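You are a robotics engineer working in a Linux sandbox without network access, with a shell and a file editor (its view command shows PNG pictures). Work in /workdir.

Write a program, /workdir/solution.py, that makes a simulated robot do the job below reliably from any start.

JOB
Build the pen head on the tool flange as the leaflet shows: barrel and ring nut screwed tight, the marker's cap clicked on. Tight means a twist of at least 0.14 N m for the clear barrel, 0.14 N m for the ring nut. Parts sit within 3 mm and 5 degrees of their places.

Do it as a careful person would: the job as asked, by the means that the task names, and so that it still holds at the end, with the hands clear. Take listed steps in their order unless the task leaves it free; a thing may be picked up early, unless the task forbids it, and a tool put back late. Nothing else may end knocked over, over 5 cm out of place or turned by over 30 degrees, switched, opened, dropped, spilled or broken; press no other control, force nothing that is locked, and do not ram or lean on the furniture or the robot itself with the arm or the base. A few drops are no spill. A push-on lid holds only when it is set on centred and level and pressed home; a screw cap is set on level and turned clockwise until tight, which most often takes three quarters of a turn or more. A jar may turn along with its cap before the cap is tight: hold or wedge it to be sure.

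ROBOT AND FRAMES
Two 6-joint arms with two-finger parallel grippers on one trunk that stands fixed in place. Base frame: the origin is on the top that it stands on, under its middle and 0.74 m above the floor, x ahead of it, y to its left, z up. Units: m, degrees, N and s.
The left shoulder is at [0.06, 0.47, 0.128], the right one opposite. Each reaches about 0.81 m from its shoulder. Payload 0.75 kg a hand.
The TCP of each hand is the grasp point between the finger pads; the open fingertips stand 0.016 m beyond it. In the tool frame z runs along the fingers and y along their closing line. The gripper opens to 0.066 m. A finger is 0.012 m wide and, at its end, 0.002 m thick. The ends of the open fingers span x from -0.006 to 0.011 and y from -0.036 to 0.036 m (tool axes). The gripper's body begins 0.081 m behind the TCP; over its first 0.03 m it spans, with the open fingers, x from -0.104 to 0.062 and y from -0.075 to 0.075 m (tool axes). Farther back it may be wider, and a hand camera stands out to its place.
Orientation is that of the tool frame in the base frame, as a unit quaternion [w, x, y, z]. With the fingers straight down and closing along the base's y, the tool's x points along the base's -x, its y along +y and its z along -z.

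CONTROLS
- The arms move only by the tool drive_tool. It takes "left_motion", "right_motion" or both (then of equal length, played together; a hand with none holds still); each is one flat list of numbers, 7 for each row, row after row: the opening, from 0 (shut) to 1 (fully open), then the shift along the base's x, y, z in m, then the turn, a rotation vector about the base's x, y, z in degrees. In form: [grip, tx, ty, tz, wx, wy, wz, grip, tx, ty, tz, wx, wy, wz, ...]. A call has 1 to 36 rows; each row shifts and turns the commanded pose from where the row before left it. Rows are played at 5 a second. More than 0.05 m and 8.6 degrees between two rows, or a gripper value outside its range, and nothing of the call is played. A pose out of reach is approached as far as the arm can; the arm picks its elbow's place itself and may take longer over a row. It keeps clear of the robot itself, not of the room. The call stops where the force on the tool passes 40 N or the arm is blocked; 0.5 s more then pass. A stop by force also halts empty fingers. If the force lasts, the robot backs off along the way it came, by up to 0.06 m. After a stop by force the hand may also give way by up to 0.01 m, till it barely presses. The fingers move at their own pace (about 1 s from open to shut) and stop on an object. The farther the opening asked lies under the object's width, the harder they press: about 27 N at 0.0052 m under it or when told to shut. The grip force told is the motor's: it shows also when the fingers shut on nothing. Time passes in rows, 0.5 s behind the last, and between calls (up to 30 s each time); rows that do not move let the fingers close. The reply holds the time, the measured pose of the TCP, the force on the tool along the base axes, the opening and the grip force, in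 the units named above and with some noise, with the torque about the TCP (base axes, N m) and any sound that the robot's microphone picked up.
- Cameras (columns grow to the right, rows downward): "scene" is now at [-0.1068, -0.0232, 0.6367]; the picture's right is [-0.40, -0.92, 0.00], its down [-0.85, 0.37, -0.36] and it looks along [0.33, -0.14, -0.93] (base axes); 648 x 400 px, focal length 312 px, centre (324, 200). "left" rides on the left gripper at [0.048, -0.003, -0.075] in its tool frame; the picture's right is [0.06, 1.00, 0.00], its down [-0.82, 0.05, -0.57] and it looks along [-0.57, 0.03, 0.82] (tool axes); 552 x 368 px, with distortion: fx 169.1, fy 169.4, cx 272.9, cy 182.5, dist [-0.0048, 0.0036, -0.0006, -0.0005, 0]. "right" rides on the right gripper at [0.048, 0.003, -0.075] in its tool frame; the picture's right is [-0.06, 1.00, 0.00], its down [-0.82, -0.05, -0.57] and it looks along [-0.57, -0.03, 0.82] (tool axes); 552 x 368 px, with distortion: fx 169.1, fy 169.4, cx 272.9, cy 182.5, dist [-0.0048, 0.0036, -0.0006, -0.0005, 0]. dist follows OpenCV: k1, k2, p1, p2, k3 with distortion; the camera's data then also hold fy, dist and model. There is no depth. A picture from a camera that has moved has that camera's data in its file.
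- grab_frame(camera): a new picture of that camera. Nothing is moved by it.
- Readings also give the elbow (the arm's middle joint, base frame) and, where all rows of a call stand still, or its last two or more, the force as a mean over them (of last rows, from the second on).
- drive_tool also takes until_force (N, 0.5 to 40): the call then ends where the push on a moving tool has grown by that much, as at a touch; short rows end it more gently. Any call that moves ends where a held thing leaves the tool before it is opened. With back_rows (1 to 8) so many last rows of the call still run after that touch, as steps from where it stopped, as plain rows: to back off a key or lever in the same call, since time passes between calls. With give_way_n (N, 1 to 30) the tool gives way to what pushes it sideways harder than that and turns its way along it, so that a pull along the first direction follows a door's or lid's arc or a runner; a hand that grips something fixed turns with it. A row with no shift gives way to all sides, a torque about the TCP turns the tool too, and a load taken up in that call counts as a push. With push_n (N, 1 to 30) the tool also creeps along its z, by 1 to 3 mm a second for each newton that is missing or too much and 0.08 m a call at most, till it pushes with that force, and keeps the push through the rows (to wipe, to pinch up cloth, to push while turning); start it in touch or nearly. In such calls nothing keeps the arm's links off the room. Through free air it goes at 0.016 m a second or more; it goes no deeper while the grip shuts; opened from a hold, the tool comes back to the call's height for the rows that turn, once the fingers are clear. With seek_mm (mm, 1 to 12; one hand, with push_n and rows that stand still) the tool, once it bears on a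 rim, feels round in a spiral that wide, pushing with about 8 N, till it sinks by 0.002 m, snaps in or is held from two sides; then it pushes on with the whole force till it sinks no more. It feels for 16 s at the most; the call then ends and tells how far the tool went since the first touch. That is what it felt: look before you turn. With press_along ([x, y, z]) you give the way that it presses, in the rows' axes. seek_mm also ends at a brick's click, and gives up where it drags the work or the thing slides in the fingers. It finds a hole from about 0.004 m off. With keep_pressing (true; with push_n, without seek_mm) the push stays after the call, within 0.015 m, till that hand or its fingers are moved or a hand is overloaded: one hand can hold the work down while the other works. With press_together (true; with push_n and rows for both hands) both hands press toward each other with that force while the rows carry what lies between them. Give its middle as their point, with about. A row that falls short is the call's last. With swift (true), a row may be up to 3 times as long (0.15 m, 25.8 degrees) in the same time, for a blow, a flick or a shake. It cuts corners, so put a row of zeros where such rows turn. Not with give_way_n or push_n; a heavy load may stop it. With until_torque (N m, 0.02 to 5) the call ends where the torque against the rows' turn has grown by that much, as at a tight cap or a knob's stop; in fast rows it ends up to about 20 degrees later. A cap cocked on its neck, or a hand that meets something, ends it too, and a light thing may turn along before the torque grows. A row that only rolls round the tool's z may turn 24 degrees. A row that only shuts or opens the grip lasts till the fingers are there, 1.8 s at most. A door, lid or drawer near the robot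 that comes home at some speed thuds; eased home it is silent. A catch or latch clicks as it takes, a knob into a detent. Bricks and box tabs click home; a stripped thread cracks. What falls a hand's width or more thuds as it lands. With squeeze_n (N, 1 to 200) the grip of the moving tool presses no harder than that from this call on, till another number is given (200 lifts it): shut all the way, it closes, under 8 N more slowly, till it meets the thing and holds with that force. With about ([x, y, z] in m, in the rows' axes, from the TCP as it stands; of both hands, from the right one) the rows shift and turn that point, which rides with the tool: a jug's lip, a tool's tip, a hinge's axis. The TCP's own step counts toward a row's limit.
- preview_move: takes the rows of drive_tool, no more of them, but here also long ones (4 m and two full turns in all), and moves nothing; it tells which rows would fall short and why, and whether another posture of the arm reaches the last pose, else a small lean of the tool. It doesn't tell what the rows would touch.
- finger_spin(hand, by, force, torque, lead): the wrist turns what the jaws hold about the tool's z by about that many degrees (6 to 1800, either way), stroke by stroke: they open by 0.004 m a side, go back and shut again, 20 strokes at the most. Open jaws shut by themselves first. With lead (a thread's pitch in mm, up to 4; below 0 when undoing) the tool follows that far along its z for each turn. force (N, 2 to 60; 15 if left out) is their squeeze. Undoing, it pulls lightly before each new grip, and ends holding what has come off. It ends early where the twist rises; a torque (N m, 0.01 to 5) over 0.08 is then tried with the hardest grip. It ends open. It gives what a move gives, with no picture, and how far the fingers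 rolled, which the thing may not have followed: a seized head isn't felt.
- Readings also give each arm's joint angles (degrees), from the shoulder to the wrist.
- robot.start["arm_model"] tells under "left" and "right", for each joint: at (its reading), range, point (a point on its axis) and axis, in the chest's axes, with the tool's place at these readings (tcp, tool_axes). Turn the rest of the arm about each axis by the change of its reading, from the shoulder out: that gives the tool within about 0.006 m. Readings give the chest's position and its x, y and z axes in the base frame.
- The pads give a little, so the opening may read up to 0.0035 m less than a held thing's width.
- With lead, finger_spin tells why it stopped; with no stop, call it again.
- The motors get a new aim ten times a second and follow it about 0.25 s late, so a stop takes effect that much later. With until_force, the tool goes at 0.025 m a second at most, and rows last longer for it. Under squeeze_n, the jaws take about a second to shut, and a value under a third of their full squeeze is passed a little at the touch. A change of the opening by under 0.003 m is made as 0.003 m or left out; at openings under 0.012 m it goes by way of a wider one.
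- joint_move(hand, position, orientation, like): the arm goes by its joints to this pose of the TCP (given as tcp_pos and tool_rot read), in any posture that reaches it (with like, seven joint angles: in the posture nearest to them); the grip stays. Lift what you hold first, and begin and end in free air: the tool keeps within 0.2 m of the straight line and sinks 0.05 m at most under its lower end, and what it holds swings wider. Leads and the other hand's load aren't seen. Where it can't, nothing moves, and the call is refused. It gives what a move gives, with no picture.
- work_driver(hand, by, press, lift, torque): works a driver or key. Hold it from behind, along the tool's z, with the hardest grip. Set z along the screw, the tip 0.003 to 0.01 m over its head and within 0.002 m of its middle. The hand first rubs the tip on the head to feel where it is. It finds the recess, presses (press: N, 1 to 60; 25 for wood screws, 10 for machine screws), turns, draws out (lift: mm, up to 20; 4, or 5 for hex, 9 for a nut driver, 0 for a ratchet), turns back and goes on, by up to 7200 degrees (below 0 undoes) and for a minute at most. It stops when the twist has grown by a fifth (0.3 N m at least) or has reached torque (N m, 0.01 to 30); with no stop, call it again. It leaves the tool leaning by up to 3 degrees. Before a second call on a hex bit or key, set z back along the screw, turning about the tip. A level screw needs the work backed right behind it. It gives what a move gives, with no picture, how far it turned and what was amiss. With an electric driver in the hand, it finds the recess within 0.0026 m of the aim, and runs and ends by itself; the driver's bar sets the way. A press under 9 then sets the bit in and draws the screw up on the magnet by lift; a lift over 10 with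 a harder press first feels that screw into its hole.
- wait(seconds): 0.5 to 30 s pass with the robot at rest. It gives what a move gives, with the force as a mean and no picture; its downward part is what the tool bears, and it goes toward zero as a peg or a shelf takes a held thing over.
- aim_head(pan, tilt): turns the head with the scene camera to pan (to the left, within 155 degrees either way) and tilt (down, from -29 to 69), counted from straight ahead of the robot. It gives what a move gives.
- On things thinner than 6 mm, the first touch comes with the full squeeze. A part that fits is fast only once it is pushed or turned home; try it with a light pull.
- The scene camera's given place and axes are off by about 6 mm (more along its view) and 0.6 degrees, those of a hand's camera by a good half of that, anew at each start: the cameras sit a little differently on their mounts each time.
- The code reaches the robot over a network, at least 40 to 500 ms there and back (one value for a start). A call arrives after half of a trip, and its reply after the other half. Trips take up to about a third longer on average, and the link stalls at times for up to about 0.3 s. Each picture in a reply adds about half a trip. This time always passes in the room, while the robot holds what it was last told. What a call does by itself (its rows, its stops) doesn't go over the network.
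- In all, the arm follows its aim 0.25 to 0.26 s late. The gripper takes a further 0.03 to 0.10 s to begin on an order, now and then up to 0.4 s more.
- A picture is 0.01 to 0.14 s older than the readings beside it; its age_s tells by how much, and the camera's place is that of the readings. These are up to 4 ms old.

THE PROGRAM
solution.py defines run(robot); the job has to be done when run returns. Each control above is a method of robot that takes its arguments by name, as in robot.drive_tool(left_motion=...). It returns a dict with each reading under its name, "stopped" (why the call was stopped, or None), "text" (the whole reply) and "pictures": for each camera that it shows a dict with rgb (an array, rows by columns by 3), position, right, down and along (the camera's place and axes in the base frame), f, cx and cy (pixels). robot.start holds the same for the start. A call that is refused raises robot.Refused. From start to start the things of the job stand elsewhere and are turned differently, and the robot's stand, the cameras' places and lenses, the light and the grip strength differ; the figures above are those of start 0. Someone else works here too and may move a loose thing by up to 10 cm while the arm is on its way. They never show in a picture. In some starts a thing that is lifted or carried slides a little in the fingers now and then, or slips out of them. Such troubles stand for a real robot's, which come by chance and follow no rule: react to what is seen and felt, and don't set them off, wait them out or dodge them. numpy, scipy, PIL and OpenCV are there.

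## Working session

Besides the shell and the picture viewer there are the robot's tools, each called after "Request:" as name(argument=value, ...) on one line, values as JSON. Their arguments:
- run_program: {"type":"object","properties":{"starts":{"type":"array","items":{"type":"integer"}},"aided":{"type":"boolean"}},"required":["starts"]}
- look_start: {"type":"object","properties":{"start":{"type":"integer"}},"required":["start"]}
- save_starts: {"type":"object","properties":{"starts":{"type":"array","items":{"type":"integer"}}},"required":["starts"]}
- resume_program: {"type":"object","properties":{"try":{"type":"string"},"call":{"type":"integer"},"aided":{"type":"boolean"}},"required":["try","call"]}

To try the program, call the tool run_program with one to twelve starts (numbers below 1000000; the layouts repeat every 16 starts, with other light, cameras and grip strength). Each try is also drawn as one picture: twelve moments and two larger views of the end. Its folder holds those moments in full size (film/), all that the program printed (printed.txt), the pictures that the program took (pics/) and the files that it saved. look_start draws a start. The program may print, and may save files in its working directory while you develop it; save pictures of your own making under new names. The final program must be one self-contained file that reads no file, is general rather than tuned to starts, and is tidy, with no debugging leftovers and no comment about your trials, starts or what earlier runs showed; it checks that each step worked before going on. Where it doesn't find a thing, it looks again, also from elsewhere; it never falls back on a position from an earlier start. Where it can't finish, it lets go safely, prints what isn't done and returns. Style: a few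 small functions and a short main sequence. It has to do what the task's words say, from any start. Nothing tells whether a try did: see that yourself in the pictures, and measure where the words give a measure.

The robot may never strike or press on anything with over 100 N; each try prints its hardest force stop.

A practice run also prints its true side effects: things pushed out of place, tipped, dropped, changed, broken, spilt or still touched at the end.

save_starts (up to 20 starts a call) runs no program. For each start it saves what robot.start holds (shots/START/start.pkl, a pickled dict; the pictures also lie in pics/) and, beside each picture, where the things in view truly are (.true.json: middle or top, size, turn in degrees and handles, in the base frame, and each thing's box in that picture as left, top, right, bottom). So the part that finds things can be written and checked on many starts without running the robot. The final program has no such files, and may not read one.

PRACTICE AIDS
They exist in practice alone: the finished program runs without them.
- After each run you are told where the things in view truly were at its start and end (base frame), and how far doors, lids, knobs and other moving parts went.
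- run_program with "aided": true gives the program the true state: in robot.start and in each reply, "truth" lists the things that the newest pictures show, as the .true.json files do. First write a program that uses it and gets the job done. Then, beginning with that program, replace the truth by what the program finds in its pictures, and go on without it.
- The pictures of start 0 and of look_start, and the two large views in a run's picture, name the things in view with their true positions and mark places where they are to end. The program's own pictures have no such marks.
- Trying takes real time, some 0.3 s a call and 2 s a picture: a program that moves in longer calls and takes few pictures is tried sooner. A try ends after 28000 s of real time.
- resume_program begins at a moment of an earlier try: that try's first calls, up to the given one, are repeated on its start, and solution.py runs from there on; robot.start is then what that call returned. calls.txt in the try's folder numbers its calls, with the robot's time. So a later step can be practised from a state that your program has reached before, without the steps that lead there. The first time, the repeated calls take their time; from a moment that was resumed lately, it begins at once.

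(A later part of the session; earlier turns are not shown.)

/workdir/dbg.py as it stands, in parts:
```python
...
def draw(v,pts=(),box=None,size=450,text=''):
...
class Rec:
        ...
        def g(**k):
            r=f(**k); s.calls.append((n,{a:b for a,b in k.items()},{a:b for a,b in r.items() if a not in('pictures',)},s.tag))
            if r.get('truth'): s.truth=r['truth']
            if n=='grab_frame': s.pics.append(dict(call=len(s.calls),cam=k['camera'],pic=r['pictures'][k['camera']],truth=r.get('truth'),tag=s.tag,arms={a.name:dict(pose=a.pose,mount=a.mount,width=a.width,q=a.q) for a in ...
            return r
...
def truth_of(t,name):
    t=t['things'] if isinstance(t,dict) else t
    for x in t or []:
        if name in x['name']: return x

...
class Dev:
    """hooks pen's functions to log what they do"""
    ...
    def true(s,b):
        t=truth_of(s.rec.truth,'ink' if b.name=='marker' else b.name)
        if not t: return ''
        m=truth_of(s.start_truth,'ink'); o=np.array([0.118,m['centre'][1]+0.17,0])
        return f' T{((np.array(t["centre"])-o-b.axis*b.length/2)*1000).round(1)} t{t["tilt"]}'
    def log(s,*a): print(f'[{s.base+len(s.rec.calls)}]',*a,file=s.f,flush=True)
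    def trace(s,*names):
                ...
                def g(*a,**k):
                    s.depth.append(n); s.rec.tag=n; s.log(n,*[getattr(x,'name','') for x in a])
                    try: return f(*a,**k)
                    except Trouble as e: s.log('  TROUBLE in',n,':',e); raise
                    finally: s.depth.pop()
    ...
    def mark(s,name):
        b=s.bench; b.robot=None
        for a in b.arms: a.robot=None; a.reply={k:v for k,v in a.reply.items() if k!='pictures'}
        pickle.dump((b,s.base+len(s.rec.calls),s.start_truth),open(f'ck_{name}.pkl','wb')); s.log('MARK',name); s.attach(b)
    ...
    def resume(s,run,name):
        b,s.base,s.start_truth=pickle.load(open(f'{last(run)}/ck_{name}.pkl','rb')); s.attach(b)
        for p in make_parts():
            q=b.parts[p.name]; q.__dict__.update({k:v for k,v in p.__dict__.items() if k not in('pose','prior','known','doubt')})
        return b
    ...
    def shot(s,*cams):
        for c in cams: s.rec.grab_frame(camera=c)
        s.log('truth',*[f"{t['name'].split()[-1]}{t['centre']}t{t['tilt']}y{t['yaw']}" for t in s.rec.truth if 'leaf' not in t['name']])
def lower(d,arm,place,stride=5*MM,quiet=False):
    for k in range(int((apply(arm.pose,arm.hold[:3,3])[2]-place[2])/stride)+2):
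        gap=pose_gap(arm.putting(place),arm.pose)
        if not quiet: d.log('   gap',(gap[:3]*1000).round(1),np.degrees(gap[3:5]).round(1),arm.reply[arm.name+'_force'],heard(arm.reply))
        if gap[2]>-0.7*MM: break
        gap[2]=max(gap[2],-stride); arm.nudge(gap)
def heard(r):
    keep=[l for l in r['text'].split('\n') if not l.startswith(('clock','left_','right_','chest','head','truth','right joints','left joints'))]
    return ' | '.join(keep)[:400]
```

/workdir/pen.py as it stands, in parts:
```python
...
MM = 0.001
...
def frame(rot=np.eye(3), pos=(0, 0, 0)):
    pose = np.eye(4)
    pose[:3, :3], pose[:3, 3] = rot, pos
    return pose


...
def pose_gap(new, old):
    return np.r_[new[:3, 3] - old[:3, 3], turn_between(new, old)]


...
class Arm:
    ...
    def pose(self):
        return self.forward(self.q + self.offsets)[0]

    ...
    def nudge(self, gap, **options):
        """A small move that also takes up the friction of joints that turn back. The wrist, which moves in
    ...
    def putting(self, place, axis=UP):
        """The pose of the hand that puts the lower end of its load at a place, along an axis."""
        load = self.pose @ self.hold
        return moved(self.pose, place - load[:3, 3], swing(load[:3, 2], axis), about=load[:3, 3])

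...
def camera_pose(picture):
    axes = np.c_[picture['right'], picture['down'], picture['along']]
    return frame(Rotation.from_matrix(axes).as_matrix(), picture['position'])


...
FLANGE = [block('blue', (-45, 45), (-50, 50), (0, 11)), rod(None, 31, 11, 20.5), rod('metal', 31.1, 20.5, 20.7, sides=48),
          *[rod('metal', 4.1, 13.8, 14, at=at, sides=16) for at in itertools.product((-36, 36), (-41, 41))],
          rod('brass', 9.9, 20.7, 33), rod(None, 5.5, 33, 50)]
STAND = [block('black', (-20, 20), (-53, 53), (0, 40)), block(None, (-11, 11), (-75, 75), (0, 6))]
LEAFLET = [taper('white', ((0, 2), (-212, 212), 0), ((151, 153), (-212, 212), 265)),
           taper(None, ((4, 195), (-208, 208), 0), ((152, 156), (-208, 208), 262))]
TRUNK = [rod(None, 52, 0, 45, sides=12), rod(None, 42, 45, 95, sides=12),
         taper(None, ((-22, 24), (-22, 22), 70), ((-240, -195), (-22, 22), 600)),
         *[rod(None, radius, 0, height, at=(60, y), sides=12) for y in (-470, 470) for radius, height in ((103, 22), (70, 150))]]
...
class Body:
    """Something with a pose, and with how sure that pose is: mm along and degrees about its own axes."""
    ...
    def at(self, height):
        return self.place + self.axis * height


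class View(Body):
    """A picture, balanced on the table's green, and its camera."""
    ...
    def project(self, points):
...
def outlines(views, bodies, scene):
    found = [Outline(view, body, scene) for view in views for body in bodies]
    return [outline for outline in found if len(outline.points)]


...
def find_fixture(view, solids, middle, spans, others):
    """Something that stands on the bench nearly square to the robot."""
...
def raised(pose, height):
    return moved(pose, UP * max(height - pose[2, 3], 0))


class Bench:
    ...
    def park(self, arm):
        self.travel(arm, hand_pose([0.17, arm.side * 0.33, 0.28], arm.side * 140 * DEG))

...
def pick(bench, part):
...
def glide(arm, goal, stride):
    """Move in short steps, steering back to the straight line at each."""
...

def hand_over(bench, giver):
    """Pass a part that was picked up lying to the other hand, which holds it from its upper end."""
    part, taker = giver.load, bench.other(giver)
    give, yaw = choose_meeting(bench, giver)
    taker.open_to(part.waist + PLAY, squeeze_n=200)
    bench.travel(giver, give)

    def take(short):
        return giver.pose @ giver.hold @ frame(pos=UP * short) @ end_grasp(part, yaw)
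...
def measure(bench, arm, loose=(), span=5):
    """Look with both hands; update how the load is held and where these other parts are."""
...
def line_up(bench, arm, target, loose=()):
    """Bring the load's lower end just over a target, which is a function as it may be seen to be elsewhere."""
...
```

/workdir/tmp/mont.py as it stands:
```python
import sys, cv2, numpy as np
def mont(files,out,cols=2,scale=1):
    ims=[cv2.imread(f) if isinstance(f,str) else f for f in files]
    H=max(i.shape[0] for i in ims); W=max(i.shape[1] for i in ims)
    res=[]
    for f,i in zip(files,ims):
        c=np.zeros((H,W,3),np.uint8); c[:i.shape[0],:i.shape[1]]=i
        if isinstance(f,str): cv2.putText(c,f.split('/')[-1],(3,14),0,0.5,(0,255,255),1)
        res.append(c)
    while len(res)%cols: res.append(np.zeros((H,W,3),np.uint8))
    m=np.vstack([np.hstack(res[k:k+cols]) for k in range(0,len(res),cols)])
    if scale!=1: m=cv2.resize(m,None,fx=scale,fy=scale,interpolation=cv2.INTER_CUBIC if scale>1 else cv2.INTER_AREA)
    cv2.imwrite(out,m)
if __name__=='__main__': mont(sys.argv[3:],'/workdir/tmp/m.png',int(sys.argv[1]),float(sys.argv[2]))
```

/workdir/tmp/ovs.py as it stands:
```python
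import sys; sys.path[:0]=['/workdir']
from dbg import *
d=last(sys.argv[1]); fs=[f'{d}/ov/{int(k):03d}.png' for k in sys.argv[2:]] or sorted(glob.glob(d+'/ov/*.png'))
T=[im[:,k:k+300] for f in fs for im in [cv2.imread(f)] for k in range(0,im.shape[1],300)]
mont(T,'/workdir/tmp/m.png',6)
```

```bash
cd /workdir && cat runs/016_start12/out.txt
```

```text
[653] limits [[-175.  175.]
 [-104.   70.]
 [   2.  178.]
 [-175.  175.]
 [-105.  126.]
 [-175.  175.]] [81.1  17.64 82.02  2.22 81.44 51.27]
[654] nut [0.117, -0.03, 0.129] y41.0 t0 barrel y43.0 marker [0.117, -0.031, 0.126]
[656] nut [0.117, -0.03, 0.129] y41.0 t0 barrel y43.0 marker [0.117, -0.031, 0.126]
[668] stroke 0.039 nut [0.117, -0.03, 0.129] y41.0 t0 barrel y43.0 marker [0.117, -0.031, 0.126]
[670]   got 151.2 m 0.08 f [-0.3, -5.1, 0.7] None  nut [0.117, -0.03, 0.128] y-108.0 t0 barrel y43.0 marker [0.117, -0.031, 0.126]
[679] stroke 0.0387 nut [0.117, -0.03, 0.128] y-108.0 t0 barrel y43.0 marker [0.117, -0.031, 0.126]
[681]   got 151.3 m 0.12 f [0.6, -5.0, -0.2] None  nut [0.117, -0.03, 0.128] y103.0 t0 barrel y43.0 marker [0.117, -0.031, 0.126]
[694] stroke 0.0389 nut [0.117, -0.03, 0.128] y103.0 t0 barrel y43.0 marker [0.117, -0.031, 0.126]
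[696]   got 151.8 m 0.09 f [-1.6, -10.0, 1.2] None  nut [0.117, -0.03, 0.127] y-48.0 t0 barrel y43.0 marker [0.117, -0.03, 0.126]
[702] stroke 0.039 nut [0.117, -0.03, 0.127] y-48.0 t0 barrel y43.0 marker [0.117, -0.031, 0.126]
[704]   got 151.1 m 0.09 f [-0.9, -5.5, 1.2] None  nut [0.117, -0.03, 0.127] y163.0 t0 barrel y43.0 marker [0.117, -0.031, 0.126]
[718] stroke 0.0387 nut [0.117, -0.03, 0.127] y163.0 t0 barrel y43.0 marker [0.117, -0.031, 0.126]
[720]   got 151.5 m 0.11 f [-0.7, -7.4, -0.2] None  nut [0.117, -0.03, 0.126] y13.0 t0 barrel y43.0 marker [0.117, -0.031, 0.126]
[724] stroke 0.0388 nut [0.117, -0.03, 0.126] y13.0 t0 barrel y43.0 marker [0.117, -0.031, 0.126]
[726]   got 151.1 m 0.09 f [-1.7, -6.6, 1.1] None  nut [0.117, -0.03, 0.125] y-137.0 t0 barrel y43.0 marker [0.117, -0.031, 0.126]
[730] stroke 0.039 nut [0.117, -0.03, 0.125] y-137.0 t0 barrel y43.0 marker [0.117, -0.031, 0.126]
[732]   got 151.3 m 0.08 f [-1.0, -4.3, 0.1] None  nut [0.117, -0.03, 0.125] y74.0 t0 barrel y43.0 marker [0.117, -0.031, 0.126]
[736] stroke 0.0387 nut [0.117, -0.03, 0.125] y74.0 t0 barrel y43.0 marker [0.117, -0.031, 0.126]
[738]   got 22.8 m -0.28 f [-1.0, 1.2, 2.9] stopped in row 3 (right hand): the torque grew by the amount asked; the commanded pose is now the measured one stopped in row 3 (right hand): the torque grew by the amount asked; the commanded pose is now the measured one nut [0.117, -0.03, 0.125] y52.0 t0 barrel y43.0 marker [0.117, -0.031, 0.126]
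[738] MARK snug
[740]   cmd 2 got 23.4 m 0.27 f [0.4, 2.6, 4.0] nut [0.117, -0.03, 0.125] y51.0 t0 barrel y43.0 marker [0.117, -0.031, 0.126] 
[742]   cmd 4 got 25.0 m 0.3 f [-0.1, 1.2, 4.1] nut [0.117, -0.03, 0.125] y49.0 t0 barrel y43.0 marker [0.117, -0.031, 0.126] 
[744]   cmd 6 got 27.2 m 0.3 f [0.6, 2.1, 3.7] nut [0.117, -0.03, 0.125] y47.0 t0 barrel y43.0 marker [0.117, -0.031, 0.126] 
[746]   cmd 8 got 29.4 m 0.32 f [0.8, -1.2, 1.8] nut [0.117, -0.03, 0.125] y45.0 t0 barrel y43.0 marker [0.117, -0.031, 0.126] 
[748]   cmd 10 got 31.2 m 0.34 f [0.2, 1.1, 2.5] nut [0.117, -0.03, 0.125] y43.0 t0 barrel y43.0 marker [0.117, -0.031, 0.126] 
[750]   cmd 12 got 33.2 m 0.31 f [0.8, 2.6, 2.1] nut [0.117, -0.03, 0.125] y41.0 t0 barrel y43.0 marker [0.117, -0.031, 0.126] 
[752]   cmd 14 got 34.6 m 0.61 f [1.8, 0.9, 2.0] nut [0.117, -0.03, 0.125] y41.0 t0 barrel y43.0 marker [0.117, -0.031, 0.126] 
[754]   cmd 16 got 37.1 m 0.55 f [1.4, 3.6, 4.1] nut [0.117, -0.03, 0.125] y41.0 t0 barrel y43.0 marker [0.117, -0.031, 0.126] 
[756]   cmd 18 got 38.8 m 0.56 f [2.0, 2.7, 3.3] nut [0.117, -0.03, 0.125] y41.0 t0 barrel y43.0 marker [0.117, -0.031, 0.126] 
[758]   cmd 20 got 40.8 m 0.51 f [1.9, 2.1, 1.4] nut [0.117, -0.03, 0.125] y41.0 t0 barrel y43.0 marker [0.117, -0.031, 0.126] 
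[760]   cmd 22 got 43.2 m 0.45 f [1.7, 1.1, 1.4] nut [0.117, -0.03, 0.125] y41.0 t0 barrel y43.0 marker [0.117, -0.031, 0.126] 
[762]   cmd 24 got 45.2 m 0.41 f [2.2, 1.8, 0.2] nut [0.117, -0.03, 0.125] y41.0 t0 barrel y43.0 marker [0.117, -0.031, 0.126] 
[764]   cmd 26 got 47.6 m 0.37 f [1.1, 3.7, 2.2] nut [0.117, -0.03, 0.125] y41.0 t0 barrel y43.0 marker [0.117, -0.031, 0.126] 
[766]   cmd 28 got 49.4 m 0.37 f [1.5, 3.1, 1.4] nut [0.117, -0.03, 0.125] y41.0 t0 barrel y43.0 marker [0.117, -0.031, 0.126] 
[768]   cmd 30 got 51.7 m 0.26 f [0.2, 1.1, 1.7] nut [0.117, -0.03, 0.125] y41.0 t0 barrel y43.0 marker [0.117, -0.031, 0.126] 
[770]   cmd 32 got 53.5 m 0.27 f [2.2, 2.3, 0.8] nut [0.117, -0.03, 0.125] y41.0 t0 barrel y43.0 marker [0.117, -0.031, 0.126] 
[772]   cmd 34 got 55.5 m 0.39 f [2.0, 2.0, 1.2] nut [0.117, -0.03, 0.125] y41.0 t0 barrel y43.0 marker [0.117, -0.031, 0.126] 
[774]   cmd 36 got 57.1 m 0.54 f [1.4, -0.7, -0.3] nut [0.117, -0.03, 0.125] y41.0 t0 barrel y43.0 marker [0.117, -0.031, 0.126] 
[776]   cmd 38 got 58.8 m 0.6 f [1.5, -0.7, 0.2] nut [0.117, -0.03, 0.125] y41.0 t0 barrel y43.0 marker [0.117, -0.031, 0.126] 
[778]   cmd 40 got 61.2 m 0.51 f [1.9, 0.5, 0.3] nut [0.117, -0.03, 0.125] y41.0 t0 barrel y43.0 marker [0.117, -0.031, 0.126] 
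[780] nut [0.117, -0.03, 0.125] y41.0 t0 barrel y43.0 marker [0.117, -0.031, 0.126]
[780] MARK nut
```

```bash
cd /workdir
cat > solution.py <<'EOF'
import sys; sys.path.insert(0,'/workdir')
from dbg import *
def run(robot): Dev(robot).run(go)
def go(d):
    d.trace('pick','line_up','let_go','hand_over')
    b=d.resume('016*','nut'); P=b.parts; F=b.flange; L,R=b.arms; arm=R; M=P['marker']; C=P['cap']; M.pose=frame(pos=F.at(0.0607))
    glide(arm,raised(arm.pose,0.225),15*MM); b.park(L); b.park(R)
    def st():
        d.rec.grab_frame(camera='left'); t=truth_of(d.rec.truth,'cap'); m=truth_of(d.rec.truth,'ink'); return f"cap {t['centre']} y{t['yaw']} t{t['tilt']} marker {m['centre']} t{m['tilt']}"
    g0=pen.grasps
    pen.grasps=lambda part:[g for g in g0(part) if abs(g[0,0])>0.85]
    arm=pen.pick(b,C); d.log(arm.width, arm.reply['right_gripper_force']); d.shot('right'); d.mark('cap_up')
    pen.line_up(b,arm,lambda:F.at(0.1887),[]); d.mark('cap_over')
    lower(d,arm,F.at(0.175),0.004); measure(b,arm,[],2); d.mark('cap_in'); d.log(st())
    for k in range(40):
        gap=pose_gap(arm.putting(F.at(0.1)),arm.pose); z=gap[2]+0.0; gap[2]=-0.003; r=arm.nudge(gap)
        d.log('  z',round((arm.pose@arm.hold)[2,3]*1000,1),(gap[:2]*1000).round(1),r['right_force'],r['right_grip_width'],st(),heard(r))
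        if r['right_force'][2]>28 or r['stopped']: break
    d.mark('cap_down'); d.shot('right')
EOF
```

```text
(no output)
```

Request:
resume_program(try="016_start12", call=780, aided=true)

```text
start 12: the program ran to its end; ended at 952 s after 117 calls; force stops 0; side effects: ph marker is still touched; ph nut is still touched; picture: runs/017_start12/film.png
truly, at the start (base frame, m): long spring middle [0.103, 0.12, 0.012], turned 70.0 degrees; brass plunger middle [-0.037, 0.196, 0.012], turned -159.0 degrees; purple ink marker middle [0.147, -0.2, 0.068], turned -90.0 degrees; guide bush middle [0.066, -0.181, 0.008], turned -101.0 degrees; clear barrel middle [0.074, 0.207, 0.017], turned 46.0 degrees; ring nut middle [0.022, -0.096, 0.01], turned 87.0 degrees; purple marker cap middle [0.148, -0.26, 0.057], turned -90.0 degrees; leaflet middle [0.339, -0.045, 0.133], turned -91.0 degrees
truly, at the end (base frame, m): long spring middle [0.116, -0.03, 0.044], turned 118.0 degrees; brass plunger middle [0.117, -0.03, 0.068], turned -80.0 degrees; purple ink marker middle [0.117, -0.03, 0.126], turned -137.0 degrees; guide bush middle [0.118, -0.03, 0.122], turned -167.0 degrees; clear barrel middle [0.117, -0.03, 0.072], turned 43.0 degrees; ring nut middle [0.117, -0.03, 0.125], turned 41.0 degrees; purple marker cap middle [0.119, -0.03, 0.179], turned -91.0 degrees; leaflet middle [0.339, -0.045, 0.133], turned -91.0 degrees
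```

```bash
cd /workdir && cat runs/017_start12/out.txt | cut -c1-260; python3 tmp/ovs.py '017*'
```

```text
[788] pick  cap
[791]   fit1 cap s1.00 [  29.3 -230.8   33.7] ax[ 0. -0.] T[  30. -230.   34.] t0
[794]   fit2 cap s0.97 [  29.2 -230.6   33.3] ax[-0. -0.] T[  30. -230.   34.] t0
[801] 0.0141 22.9
[802] truth spring[0.116, -0.03, 0.044]t0y118.0 plunger[0.117, -0.031, 0.068]t0y-79.0 marker[0.117, -0.031, 0.126]t0y-136.0 barrel[0.117, -0.03, 0.072]t0y43.0 nut[0.117, -0.03, 0.125]t0y41.0 cap[0.149, -0.26, 0.104]t1y-90.0
[802] MARK cap_up
[802] line_up  right  
[810]   fit3 cap s0.67 [  0.3   3.9 199.9] ax[-0.9 -0.8] T[  1.4   3.3 202. ] t0 flange s0.98
[822]   fit4 cap s0.77 [  0.2   0.9 195.4] ax[-0.   0.2] T[  1.    0.9 198. ] t2 flange s0.98
[828]   fit5 cap s0.75 [ -0.3   0.2 191.6] ax[0.1 0.2] T[ -0.   -0.1 195. ] t2 flange s0.98
[828] MARK cap_over
[828]    gap [  0.2  -0.4 -16.6] [ 0.2 -0.1] [1.2, 4.6, 2.0] 
[829]    gap [  0.6   0.2 -11.5] [ 0.5 -0.1] [1.0, 7.6, 3.0] 
[830]    gap [ 0.6  0.5 -7.4] [-0.2 -0.2] [1.0, 7.9, 3.3] 
[831]    gap [-0.2  1.6 -2.1] [0.1 0. ] [0.4, 4.4, 2.2] 
[832]    gap [-0.5  1.6 -1.8] [0.1 0.1] [0.0, -3.2, -0.1] 
[833]    gap [-0.4  0.9 -0.6] [0.2 0.2] [0.6, -4.3, -0.5] 
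[835]   fit6 cap s0.71 [  1.1  -1.3 175.7] ax[-0.3  0.5] T[  2.1  -1.2 179. ] t1 flange s0.96
[835] MARK cap_in
[836] cap [0.12, -0.031, 0.202] y-90.0 t1 marker [0.117, -0.031, 0.126] t0
[838]   z 174.6 [-0.9  1. ] [0.6, 4.0, 1.9] 0.0141 cap [0.118, -0.03, 0.201] y-90.0 t1 marker [0.117, -0.031, 0.126] t0 
[840]   z 169.5 [ 0.1 -0.4] [0.9, 5.2, 2.4] 0.0141 cap [0.118, -0.03, 0.196] y-90.0 t1 marker [0.117, -0.031, 0.126] t0 
[842]   z 163.2 [ 0.2 -0.3] [1.1, 7.5, 1.7] 0.0141 cap [0.118, -0.031, 0.189] y-90.0 t1 marker [0.117, -0.031, 0.126] t0 
[844]   z 159.3 [0.5 0.5] [0.7, 7.2, 2.9] 0.0141 cap [0.118, -0.031, 0.186] y-90.0 t1 marker [0.117, -0.031, 0.126] t1 
[846]   z 158.5 [0.5 1. ] [0.0, 2.7, 2.9] 0.0141 cap [0.118, -0.032, 0.185] y-90.0 t1 marker [0.117, -0.031, 0.126] t1 
[848]   z 155.2 [0.4 1.5] [0.6, 2.2, 2.1] 0.0141 cap [0.119, -0.031, 0.181] y-90.0 t1 marker [0.117, -0.031, 0.126] t0 
[850]   z 154.3 [0.  0.5] [0.1, 2.1, 4.9] 0.0141 cap [0.119, -0.031, 0.18] y-90.0 t1 marker [0.117, -0.031, 0.126] t1 
[852]   z 153.4 [-0.1  0.8] [0.4, 4.9, 12.4] 0.0141 cap [0.119, -0.03, 0.18] y-90.0 t1 marker [0.117, -0.03, 0.126] t0 
[854]   z 153.5 [-0.1  0.4] [-0.6, -2.2, 10.0] 0.0141 cap [0.118, -0.031, 0.18] y-90.0 t1 marker [0.117, -0.031, 0.125] t1 
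[856]   z 153.4 [0.1 1.1] [-1.0, -2.1, 13.8] 0.0141 cap [0.118, -0.03, 0.18] y-90.0 t1 marker [0.117, -0.03, 0.125] t0 
[858]   z 152.2 [0.4 0. ] [-0.6, -2.8, 15.6] 0.0141 cap [0.119, -0.03, 0.179] y-90.0 t0 marker [0.117, -0.03, 0.125] t0 heard: snap
[860]   z 151.9 [ 0.3 -0.4] [-0.6, 2.0, 18.4] 0.0141 cap [0.119, -0.029, 0.179] y-90.0 t1 marker [0.117, -0.03, 0.125] t1 
[862]   z 149.5 [-0.3 -1.1] [-0.6, 1.5, 18.4] 0.0144 cap [0.12, -0.03, 0.179] y-90.0 t1 marker [0.118, -0.03, 0.125] t1 
[864]   z 146.9 [-0.9 -0.5] [1.4, 1.8, 17.8] 0.0144 cap [0.119, -0.03, 0.179] y-90.0 t1 marker [0.118, -0.03, 0.125] t1 
[866]   z 142.8 [-0.8  0. ] [1.3, 2.1, 18.4] 0.0145 cap [0.118, -0.03, 0.179] y-90.0 t0 marker [0.117, -0.03, 0.125] t0 
[868]   z 140.2 [ 0.3 -0. ] [0.2, 2.0, 18.4] 0.0145 cap [0.118, -0.031, 0.179] y-90.0 t0 marker [0.117, -0.031, 0.125] t0 
[870]   z 137.6 [0.3 0.4] [-0.8, 1.2, 18.1] 0.0144 cap [0.118, -0.03, 0.179] y-90.0 t0 marker [0.117, -0.03, 0.125] t0 
[872]   z 134.4 [0.4 0.1] [-0.6, 1.9, 18.9] 0.0144 cap [0.118, -0.03, 0.179] y-90.0 t0 marker [0.117, -0.03, 0.125] t0 
[874]   z 131.4 [ 0.3 -0.3] [-0.3, 2.6, 18.2] 0.0143 cap [0.118, -0.03, 0.179] y-90.0 t0 marker [0.117, -0.03, 0.125] t0 
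[876]   z 128.1 [ 0.5 -0. ] [1.2, 2.6, 17.8] 0.0143 cap [0.118, -0.03, 0.179] y-90.0 t0 marker [0.117, -0.03, 0.125] t0 
[878]   z 124.3 [0.7 0.1] [0.3, 2.7, 17.7] 0.0145 cap [0.119, -0.031, 0.179] y-90.0 t0 marker [0.117, -0.031, 0.125] t0 
[880]   z 119.1 [-0.   0.6] [0.1, 1.5, 17.8] 0.0144 cap [0.119, -0.031, 0.179] y-90.0 t1 marker [0.118, -0.031, 0.125] t1 
[882]   z 117.6 [-0.3  0.8] [0.5, 2.0, 18.2] 0.0125 cap [0.119, -0.031, 0.179] y-90.0 t0 marker [0.118, -0.031, 0.126] t0 
[884]   z 117.5 [-0.4  0.8] [0.1, -2.2, 20.8] 0.0125 cap [0.119, -0.03, 0.179] y-91.0 t0 marker [0.118, -0.031, 0.126] t0 
[886]   z 114.0 [-0.4  0.5] [-0.6, -1.8, 19.7] 0.0121 cap [0.12, -0.03, 0.179] y-91.0 t1 marker [0.118, -0.03, 0.126] t1 
[888]   z 110.2 [-0.8 -0. ] [0.8, 0.7, 19.5] 0.0124 cap [0.119, -0.03, 0.179] y-91.0 t0 marker [0.117, -0.03, 0.126] t0 
[890]   z 108.1 [-0.1 -0.3] [0.7, 2.5, 19.7] 0.012 cap [0.118, -0.03, 0.179] y-91.0 t0 marker [0.117, -0.03, 0.126] t0 
[892]   z 106.4 [ 0.  -0.1] [1.5, 2.0, 23.4] 0.012 cap [0.118, -0.03, 0.179] y-91.0 t0 marker [0.117, -0.03, 0.126] t0 
[894]   z 106.3 [0.2 0. ] [1.1, 0.4, 27.2] 0.0119 cap [0.119, -0.03, 0.179] y-91.0 t0 marker [0.117, -0.03, 0.126] t0 
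[896]   z 106.3 [ 0.2 -0.1] [-0.3, -3.1, 28.7] 0.0119 cap [0.119, -0.03, 0.179] y-91.0 t0 marker [0.117, -0.03, 0.126] t0 
[896] MARK cap_down
[897] truth spring[0.116, -0.03, 0.044]t0y118.0 plunger[0.117, -0.03, 0.068]t0y-80.0 marker[0.117, -0.03, 0.126]t0y-137.0 bush[0.118, -0.03, 0.122]t0y-167.0 barrel[0.117, -0.03, 0.072]t0y43.0 nut[0.117, -0.03, 0.125]t0y41.0 cap[0.119, -0.03, 0.179]t0y-91.0
```

View /workdir/tmp/m.png

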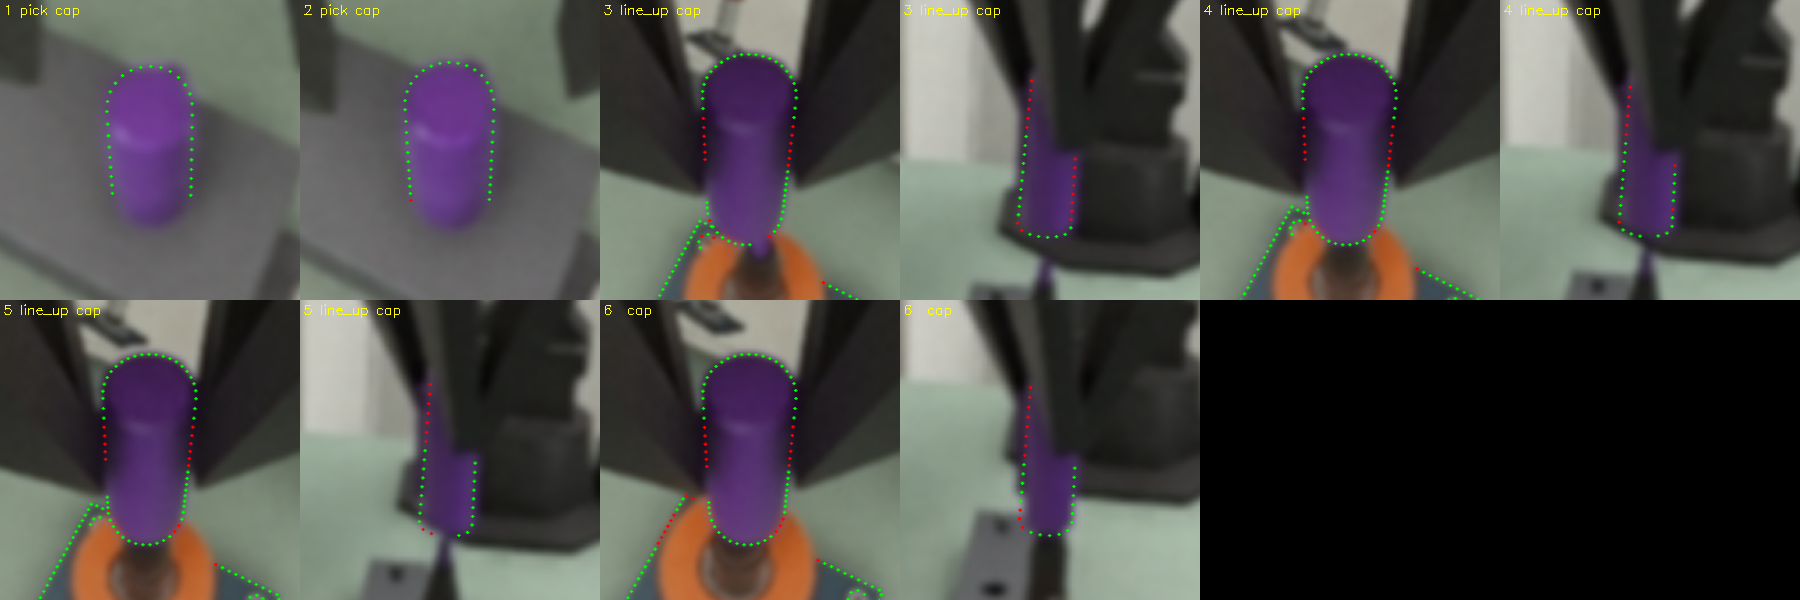

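```bash
cd /workdir
cat tmp/t16.py; python3 - <<'EOF'
import sys; sys.path.insert(0,'/workdir')
from dbg import *
L=pickle.load(open('runs/017_start12/log.pkl','rb'))
for n,k,r,t in L['calls']:
    if 'snap' in r['text']: print({a:b for a,b in r.items() if a!='truth'})
EOF
cd tmp && time python3 t16.py 0 1 2 3 4 5 6 7 8 9 10 11 12 13 14 15
```

```text
from pfit import *
import json,time
for s in map(int,sys.argv[1:]):
    t0=time.time()
    st=pickle.load(open(f'../shots/{s}/start.pkl','rb')); p=st['pictures']['scene']; v=View(p,camera_pose(p))
    T=json.load(open(f'../shots/{s}/pics/000_scene.true.json')); tr=Body(TRUNK,frame())
    fl=find_fixture(v,FLANGE,(0.14,0,0),(100,160,0),[tr]); sd=find_fixture(v,STAND,(0.14,-0.2,0),(100,120,0),[tr,fl]); lf=find_fixture(v,LEAFLET,(0.25,0,0),(90,150,0),[tr,fl,sd])
    c=np.array(truth_of(T,'ink')['centre']); off=fl.place-[0.12,c[1]+0.17,0]; t=truth_of(T,'leaflet')
    out=f"{s} fl{fl.support:.2f} sd{sd.support:.2f}{((sd.place-off-c)[:2]*1000).round()} lf{lf.support:.2f}"+(f"{((lf.place-off-t['centre'])[:2]*1000).round()}" if t else '')
    parts={p.name:p for p in make_parts()}; known=[tr,fl,sd,lf]
    for n in('nut','barrel','plunger','bush','spring'):
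        P=parts[n]; F=spot(v,P,known); t=truth_of(T,n)
        if not F: out+=f' {n} NONE'; continue
        P.pose=F[0][1]; known.append(P); e=np.linalg.norm((P.at(P.length/2)-off-t['centre'])[:2])*1000
        out+=f" |{n[:3]} {F[0][0]:.2f}/{F[1][0] if F[1:] else 0:.2f} e{e:.0f}{'!!!' if e>15 else ''} z{P.axis[2]:.0f}"
    print(out,f'{time.time()-t0:.0f}s')
{'stopped': None, 'text': "clock: 931.8\nleft_tcp_pos: [0.1184, 0.0778, 0.2687]\nleft_tool_rot: [0.208, 0.663, 0.681, -0.231]\nleft_force: [-1.1, 0.3, 0.1]\nleft_moment: [0.06, 0.04, 0.05]\nleft_grip_width: 0.066\nleft_gripper_force: 0.0\nleft_joint angles: [77.1, -14.7, 0.0, 105.4, 11.0, 54.6, -15.0]\nleft_elbow: [0.056, 0.488, 0.4331]\nright_tcp_pos: [0.1216, -0.0343, 0.1989]\nright_tool_rot: [-0.024, -0.261, 0.965, -0.003]\nright_force: [-0.6, -2.8, 15.6]\nright_moment: [0.04, -0.06, 0.0]\nright_grip_width: 0.0141\nright_gripper_force: 22.7\nright_joint angles: [80.8, 17.1, 0.0, 72.7, 2.5, 91.7, 50.5]\nright_elbow: [0.0831, -0.3271, 0.3971]\nright joints allow a turn about the tool's z of: [120.0, -220.0]\nchest position: [0.0001, 0.0001, 0.1281]\nchest axes: [[1.0, 0.0, 0.0001], [0.0, 1.0, 0.0], [-0.0001, 0.0, 1.0]]\nhead pan, tilt: [8.1, 68.5]\nheard: snap", 'clock': 931.8, 'left_tcp_pos': [0.1184, 0.0778, 0.2687], 'left_tool_rot': [0.208, 0.663, 0.681, -0.231], 'left_force': [-1.1, 0.3, 0.1], 'left_moment': [0.06, 0.04, 0.05], 'left_grip_width': 0.066, 'left_gripper_force': 0.0, 'left_joint angles': [77.1, -14.7, 0.0, 105.4, 11.0, 54.6, -15.0], 'left_elbow': [0.056, 0.488, 0.4331], 'right_tcp_pos': [0.1216, -0.0343, 0.1989], 'right_tool_rot': [-0.024, -0.261, 0.965, -0.003], 'right_force': [-0.6, -2.8, 15.6], 'right_moment': [0.04, -0.06, 0.0], 'right_grip_width': 0.0141, 'right_gripper_force': 22.7, 'right_joint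 angles': [80.8, 17.1, 0.0, 72.7, 2.5, 91.7, 50.5], 'right_elbow': [0.0831, -0.3271, 0.3971], "right joints allow a turn about the tool's z of": [120.0, -220.0], 'chest position': [0.0001, 0.0001, 0.1281], 'chest axes': [[1.0, 0.0, 0.0001], [0.0, 1.0, 0.0], [-0.0001, 0.0, 1.0]], 'head pan, tilt': [8.1, 68.5], 'heard': 'snap'}
0 fl0.98 sd0.63[  3. -27.] lf0.50 |nut 1.39/0.00 e4 z1 |bar 1.45/-0.03 e2 z-0 |plu 0.91/0.00 e4 z1 |bus 1.54/0.25 e4 z1 |spr 0.88/0.49 e2 z1 3s
1 fl0.97 sd0.65[  3. -29.] lf0.94 |nut 1.48/0.00 e4 z1 |bar 0.98/0.20 e4 z-0 |plu 1.22/0.00 e5 z1 |bus 1.50/0.20 e4 z1 |spr 0.73/0.44 e3 z1 3s
2 fl0.96 sd0.61[  1. -28.] lf0.52[-91.   7.] |nut 1.33/0.00 e3 z1 |bar 1.01/0.06 e4 z-0 |plu 1.13/0.00 e6 z1 |bus 1.52/0.33 e1 z1 |spr 0.84/0.56 e7 z1 3s
3 fl0.96 sd0.62[  5. -26.] lf0.47[-91.  -1.] |nut 1.19/0.00 e7 z1 |bar 1.28/0.03 e5 z-0 |plu 0.99/0.00 e3 z1 |bus 1.54/0.47 e5 z1 |spr 0.93/0.40 e3 z1 3s
4 fl0.98 sd0.59[  4. -27.] lf0.39[-97.  -8.] |nut 1.53/0.00 e4 z1 |bar 1.45/0.54 e2 z-0 |plu 1.23/0.00 e2 z1 |bus 1.52/0.31 e5 z1 |spr 0.82/0.30 e5 z1 3s
5 fl0.96 sd0.60[  3. -29.] lf1.00[-91.   2.] |nut 1.49/0.00 e3 z1 |bar 0.84/0.02 e4 z-0 |plu 1.20/0.00 e2 z1 |bus 1.56/0.24 e4 z1 |spr 0.91/0.28 e3 z1 3s
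6 fl0.67 sd0.74[  5. -33.] lf0.61[-87.   4.] |nut 1.57/0.00 e5 z1 |bar 0.87/-0.04 e5 z-0 |plu 0.84/0.00 e6 z1 |bus 0.55/0.22 e425!!! z0 |spr 0.87/0.53 e6 z1 3s
7 fl0.98 sd0.62[  1. -28.] lf0.66[-91.  -1.] |nut 1.31/0.00 e3 z1 |bar 1.30/0.11 e4 z-0 |plu 0.85/0.00 e2 z1 |bus 1.53/0.16 e5 z1 |spr 0.91/0.42 e4 z1 3s
8 fl0.99 sd0.74[  1. -29.] lf0.69[-93.   4.] |nut 1.53/0.00 e5 z1 |bar 1.33/-0.01 e3 z-0 |plu 0.92/0.00 e7 z1 |bus 1.02/0.45 e4 z0 |spr 0.89/0.33 e1 z1 3s
9 fl0.98 sd0.69[  3. -29.] lf0.91[-93.   0.] |nut 1.52/0.00 e4 z1 |bar 1.10/0.02 e3 z-0 |plu 1.22/0.00 e2 z1 |bus 1.52/0.20 e4 z1 |spr 0.91/0.44 e4 z1 3s
10 fl0.97 sd0.63[  4. -28.] lf0.62[-92.   2.] |nut 1.51/0.00 e5 z1 |bar 1.30/0.57 e2 z-0 |plu 0.95/0.00 e2 z1 |bus 1.54/0.24 e4 z1 |spr 0.89/0.42 e3 z1 3s
11 fl0.99 sd0.61[  6. -28.] lf0.70 |nut 1.36/0.00 e4 z1 |bar 1.19/0.02 e2 z-0 |plu 1.06/0.00 e4 z1 |bus 1.55/0.29 e4 z1 |spr 0.83/0.29 e3 z1 3s
12 fl0.99 sd0.59[  3. -30.] lf0.75[-91.   1.] |nut 1.34/0.00 e3 z1 |bar 0.90/0.32 e5 z-0 |plu 1.16/0.00 e4 z1 |bus 1.49/0.23 e3 z1 |spr 0.89/0.30 e3 z1 3s
13 fl0.96 sd0.71[  4. -33.] lf0.79[-88.   5.] |nut 1.11/0.00 e4 z1 |bar 1.21/0.37 e3 z-0 |plu 0.75/0.00 e2 z1 |bus 1.48/0.68 e8 z1 |spr 0.87/0.42 e1 z1 3s
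14 fl0.97 sd0.61[  2. -25.] lf0.45 |nut 1.37/0.00 e4 z1 |bar 1.28/0.08 e4 z-0 |plu 1.20/0.00 e6 z1 |bus 1.55/0.17 e5 z1 |spr 0.85/0.31 e3 z1 3s
15 fl0.97 sd0.61[  2. -28.] lf0.66[-90.  -2.] |nut 1.51/0.00 e3 z1 |bar 1.37/0.22 e4 z-0 |plu 1.06/0.00 e3 z1 |bus 1.55/0.30 e4 z1 |spr 0.90/0.30 e3 z1 3s
real	0m48.857s
user	0m52.070s
sys	0m1.459s
```

```bash
cd /workdir && cat runs/010_start12/out.txt | cut -c1-200 | grep -v gap | head -60; python3 tmp/ovs.py '010*' 1 2 3 4 5 6 7 8 9 10 11 12
```

```text
[34] pick  spring
[37]   fit1 spring s0.61 [-17.5 151.8  -0.6] ax[-0.  0.] T[-15. 150.   0.] t0
[41]   fit2 spring s0.68 [-17.4 151.2  -1. ] ax[-0.1  0. ] T[-15. 150.   0.] t0
[55] line_up  left  
[62]   fit3 spring s0.26 [-1.  -0.2 67.2] ax[-1.4 -1.5] T[-1.7 -1.7 69. ] t0 flange s0.94
[66]   fit4 spring s0.30 [ 0.4 -1.1 60.4] ax[-0.1 -0.7] T[ 0.  -1.9 62. ] t3 flange s0.95
[70]   fit5 spring s0.28 [ 0.7 -0.  52.2] ax[ 0.7 -0.7] T[-0.1 -0.9 54. ] t3 flange s0.94
[78]   fit6 spring s0.27 [-1.1  0.6 53.4] ax[ 1.  -0.9] T[-2.2 -0.8 56. ] t4 flange s0.95
[90]   fit7 spring s0.27 [-0.7 -1.1 54. ] ax[-0.1 -0.8] T[-2.  -1.8 55. ] t5 flange s0.94
[90] MARK spring_over
[99]   fit8 spring s0.35 [ 0.7  0.4 33.8] ax[3.3 1.1] T[-0.7 -0.2 35. ] t9 flange s0.92
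[99] let_go  left
[105] truth spring[0.117, -0.03, 0.044]t0y118.0 plunger[-0.037, 0.196, 0.012]t0y-159.0 marker[0.147, -0.2, 0.068]t0y-90.0 bush[0.066, -0.181, 0.008]t0y-101.0 barrel[0.074, 0.207, 0.017]t92y46.0 nut[0.
[107] MARK spring
[107] pick  plunger
[110]   fit9 plunger s0.77 [-158.1  223.4   -1.3] ax[0.  0.1] T[-155.  226.   -0.] t0
[114]   fit10 plunger s0.68 [-158.6  222.9   -2. ] ax[0.  0.1] T[-155.  226.   -0.] t0
[122] line_up  left  
[130]   fit11 plunger s0.83 [ 1.9 -2.  78.2] ax[-5.7  3.1] T[ 2.2 -2.6 79. ] t1 spring s0.37 [-0.6 -0.  32.7] ax[2.7 0.8] T[-1.6 -0.2 32. ] t0 flange s0.93
[142]   fit12 plunger s0.69 [ 1.1  0.5 64.1] ax[-0.7 -0.6] T[ 1.1 -0.9 65. ] t6 spring s0.35 [-0.4  0.  32.3] ax[2.4 0.7] T[-1.5 -0.1 32. ] t0 flange s0.93
[153]   fit13 plunger s0.74 [ 0.6  0.2 60.3] ax[-0.4 -0.2] T[ 1.1 -0.9 60. ] t6 spring s0.36 [-0.6 -0.3 32.4] ax[2.4 0.7] T[-1.5 -0.1 32. ] t0 flange s0.94
[153] MARK plunger_over
[157]   fit14 plunger s0.72 [-0.6 -0.6 57.1] ax[-0.   0.2] T[-1. -1. 57.] t7 spring s0.48 [-0.6 -0.4 32.6] ax[2.3 0.7] T[-1.5 -0.1 32. ] t0 flange s0.93
[157] let_go  left
[163] truth spring[0.116, -0.03, 0.044]t0y118.0 plunger[0.116, -0.031, 0.068]t0y-84.0 marker[0.147, -0.2, 0.068]t0y-90.0 bush[0.066, -0.181, 0.008]t0y-101.0 barrel[0.074, 0.207, 0.017]t92y46.0 nut[0.0
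[165] MARK plunger
[165] pick  barrel
[168]   fit15 barrel s0.93 [-82.  199.9  15. ] ax[39.4 41.2] T[-78.4 201.1  22.2] t92
[179] MARK barrel_up
[179] hand_over  left
[189]   fit16 barrel s0.68 [ 20.5 119.1 176.3] ax[ -1.3 -44.3] T[ 19.1 115.7 179.4] t51
[201]   fit17 barrel s0.73 [ 21.6 118.7 176.2] ax[ -1.3 -44.2] T[ 19.2 115.6 179.2] t50
[207] MARK handed
[207] line_up  right  
[212]   fit18 barrel s0.74 [ -1.5   0.2 101.3] ax[0.1 0.1] T[ -2.1  -0.  105. ] t0 plunger s0.87 [-1.2  0.6 55.7] ax[-0.3  1.1] T[-1.9 -1.2 56. ] t0 flange s0.95
[224]   fit19 barrel s0.75 [-1.1  1.  87.5] ax[-0.1  0.1] T[-2.   0.9 92. ] t0 plunger s1.00 [-1.1 -0.3 56. ] ax[-0.4  1. ] T[-1.9 -1.2 56. ] t0 flange s0.96
[233]   fit20 barrel s0.74 [-0.5  0.3 82.4] ax[-0.2 -0. ] T[-1.8  0.  86. ] t0 plunger s1.00 [-1.1 -0.6 56. ] ax[-0.4  1. ] T[-1.9 -1.2 56. ] t0 flange s0.96
[239]   fit21 barrel s0.69 [-1.1  0.2 82.8] ax[-0.  -0.1] T[-3.  -0.9 87. ] t0 plunger s1.00 [-1.  -0.9 56. ] ax[-0.4  1. ] T[-1.9 -1.2 56. ] t0 flange s0.97
[239] MARK barrel_over
```

View /workdir/tmp/m.png

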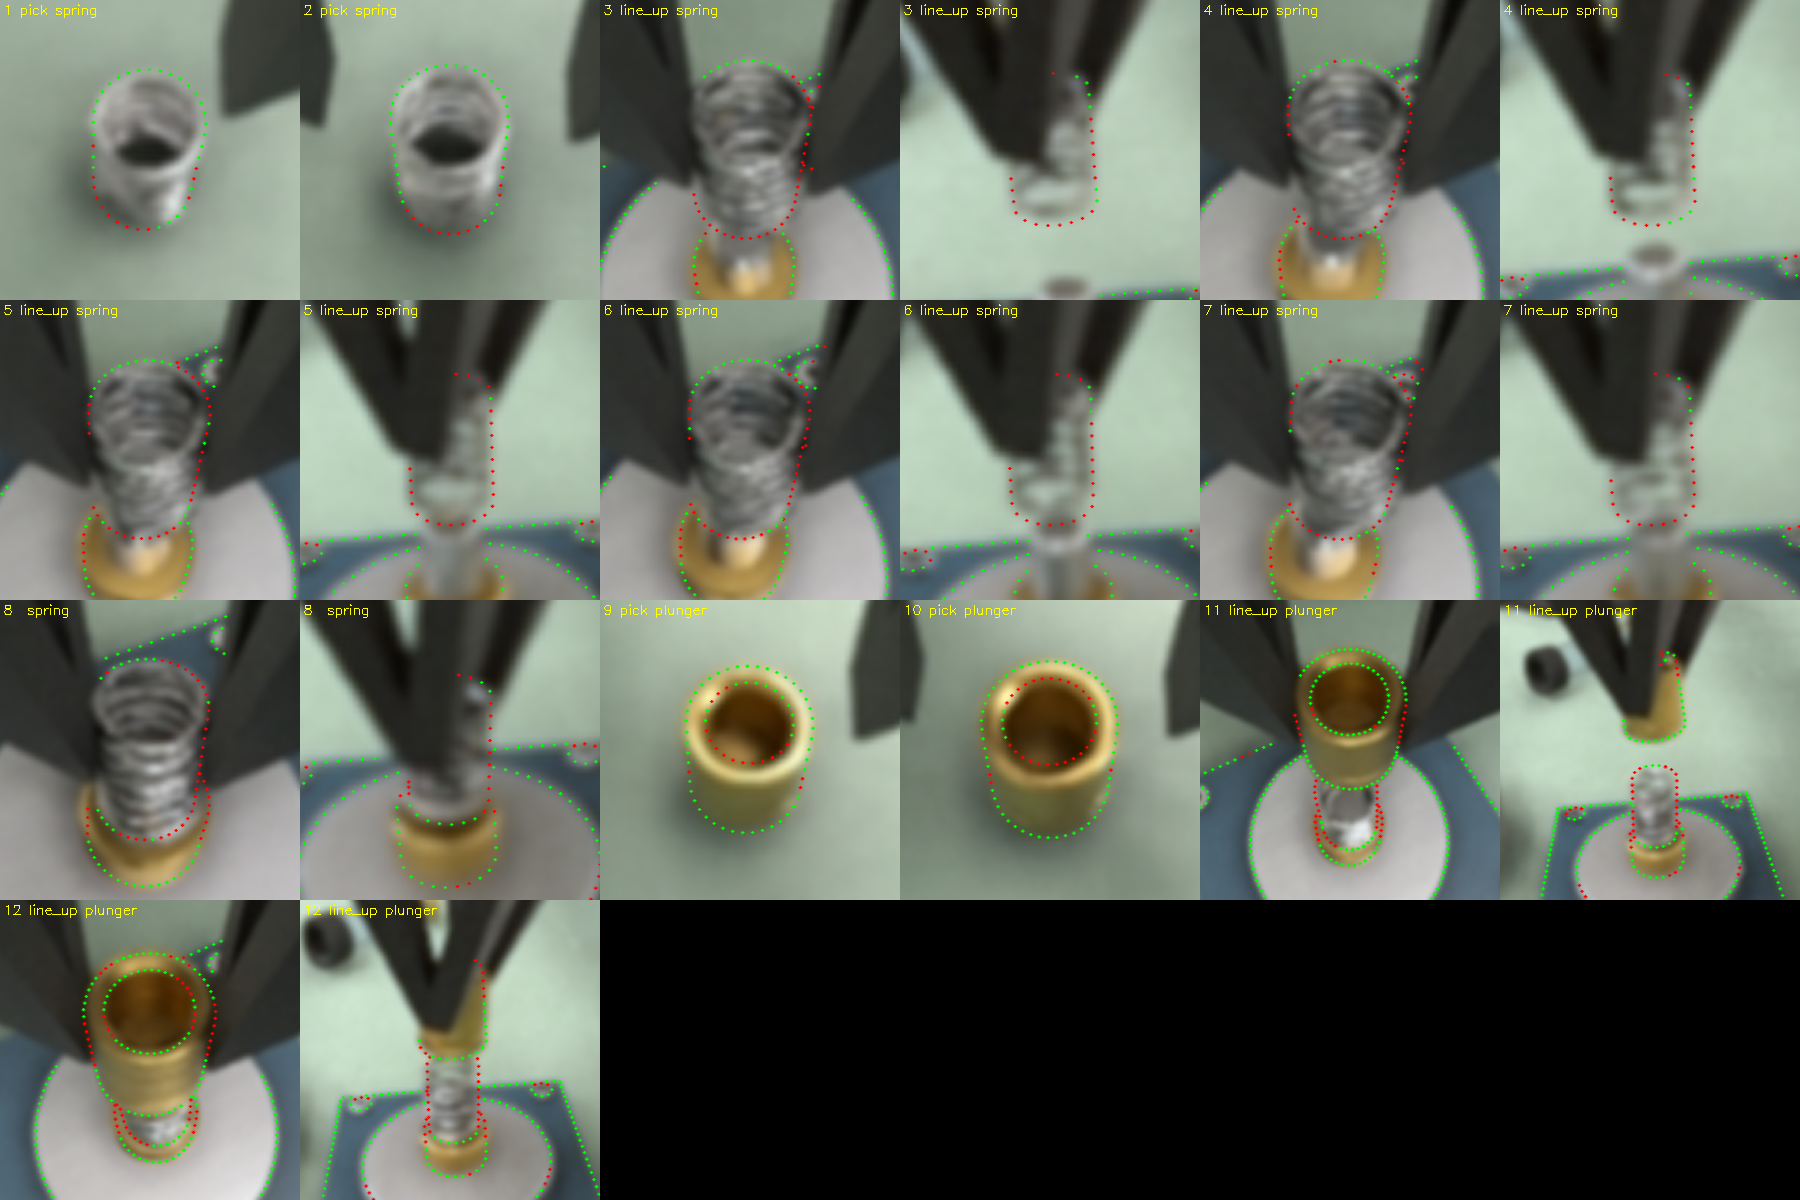

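```bash
cd /workdir && cat > tmp/t6.py <<'EOF'
import sys; sys.path.insert(0,'/workdir')
from dbg import *
import json
ims=[]
for s in map(int,sys.argv[1:]):
    st=pickle.load(open(f'shots/{s}/start.pkl','rb')); p=st['pictures']['scene']; v=View(p,camera_pose(p))
    T=json.load(open(f'shots/{s}/pics/000_scene.true.json')); tr=Body(TRUNK,frame())
    fl=find_fixture(v,FLANGE,(0.14,0,0),(100,160,0),[tr]); sd=find_fixture(v,STAND,(0.14,-0.2,0),(100,120,0),[tr,fl]); lf=find_fixture(v,LEAFLET,(0.25,0,0),(90,150,0),[tr,fl,sd])
    print(truth_of(T,'bush'),fl.place,st['head pan, tilt'])
    ims.append(draw(v,[v.project(o.world) for o in outlines([v],[fl,sd,lf],[fl,sd,lf,tr])]+[v.project(x.corners) for x in TRUNK[:3]],box=(324,200,210),size=800))
cv2.imwrite('tmp/m.png',np.hstack(ims))
EOF
python3 tmp/t6.py 6 8
```

```text
{'name': 'guide bush', 'centre': [0.013, -0.188, 0.008], 'size': [0.029, 0.029, 0.016], 'yaw': -97.0, 'tilt': 0, 'foot_top_z': [0.0, 0.016], 'box': [389, 236, 403, 250]} [0.11 0.02 0.  ] [-10.5, 68.8]
{'name': 'guide bush', 'centre': [0.189, -0.186, 0.008], 'size': [0.029, 0.029, 0.016], 'yaw': -14.0, 'tilt': 0, 'foot_top_z': [0.0, 0.016], 'box': [369, 182, 377, 192]} [0.13 0.01 0.  ] [-10.0, 65.7]
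```

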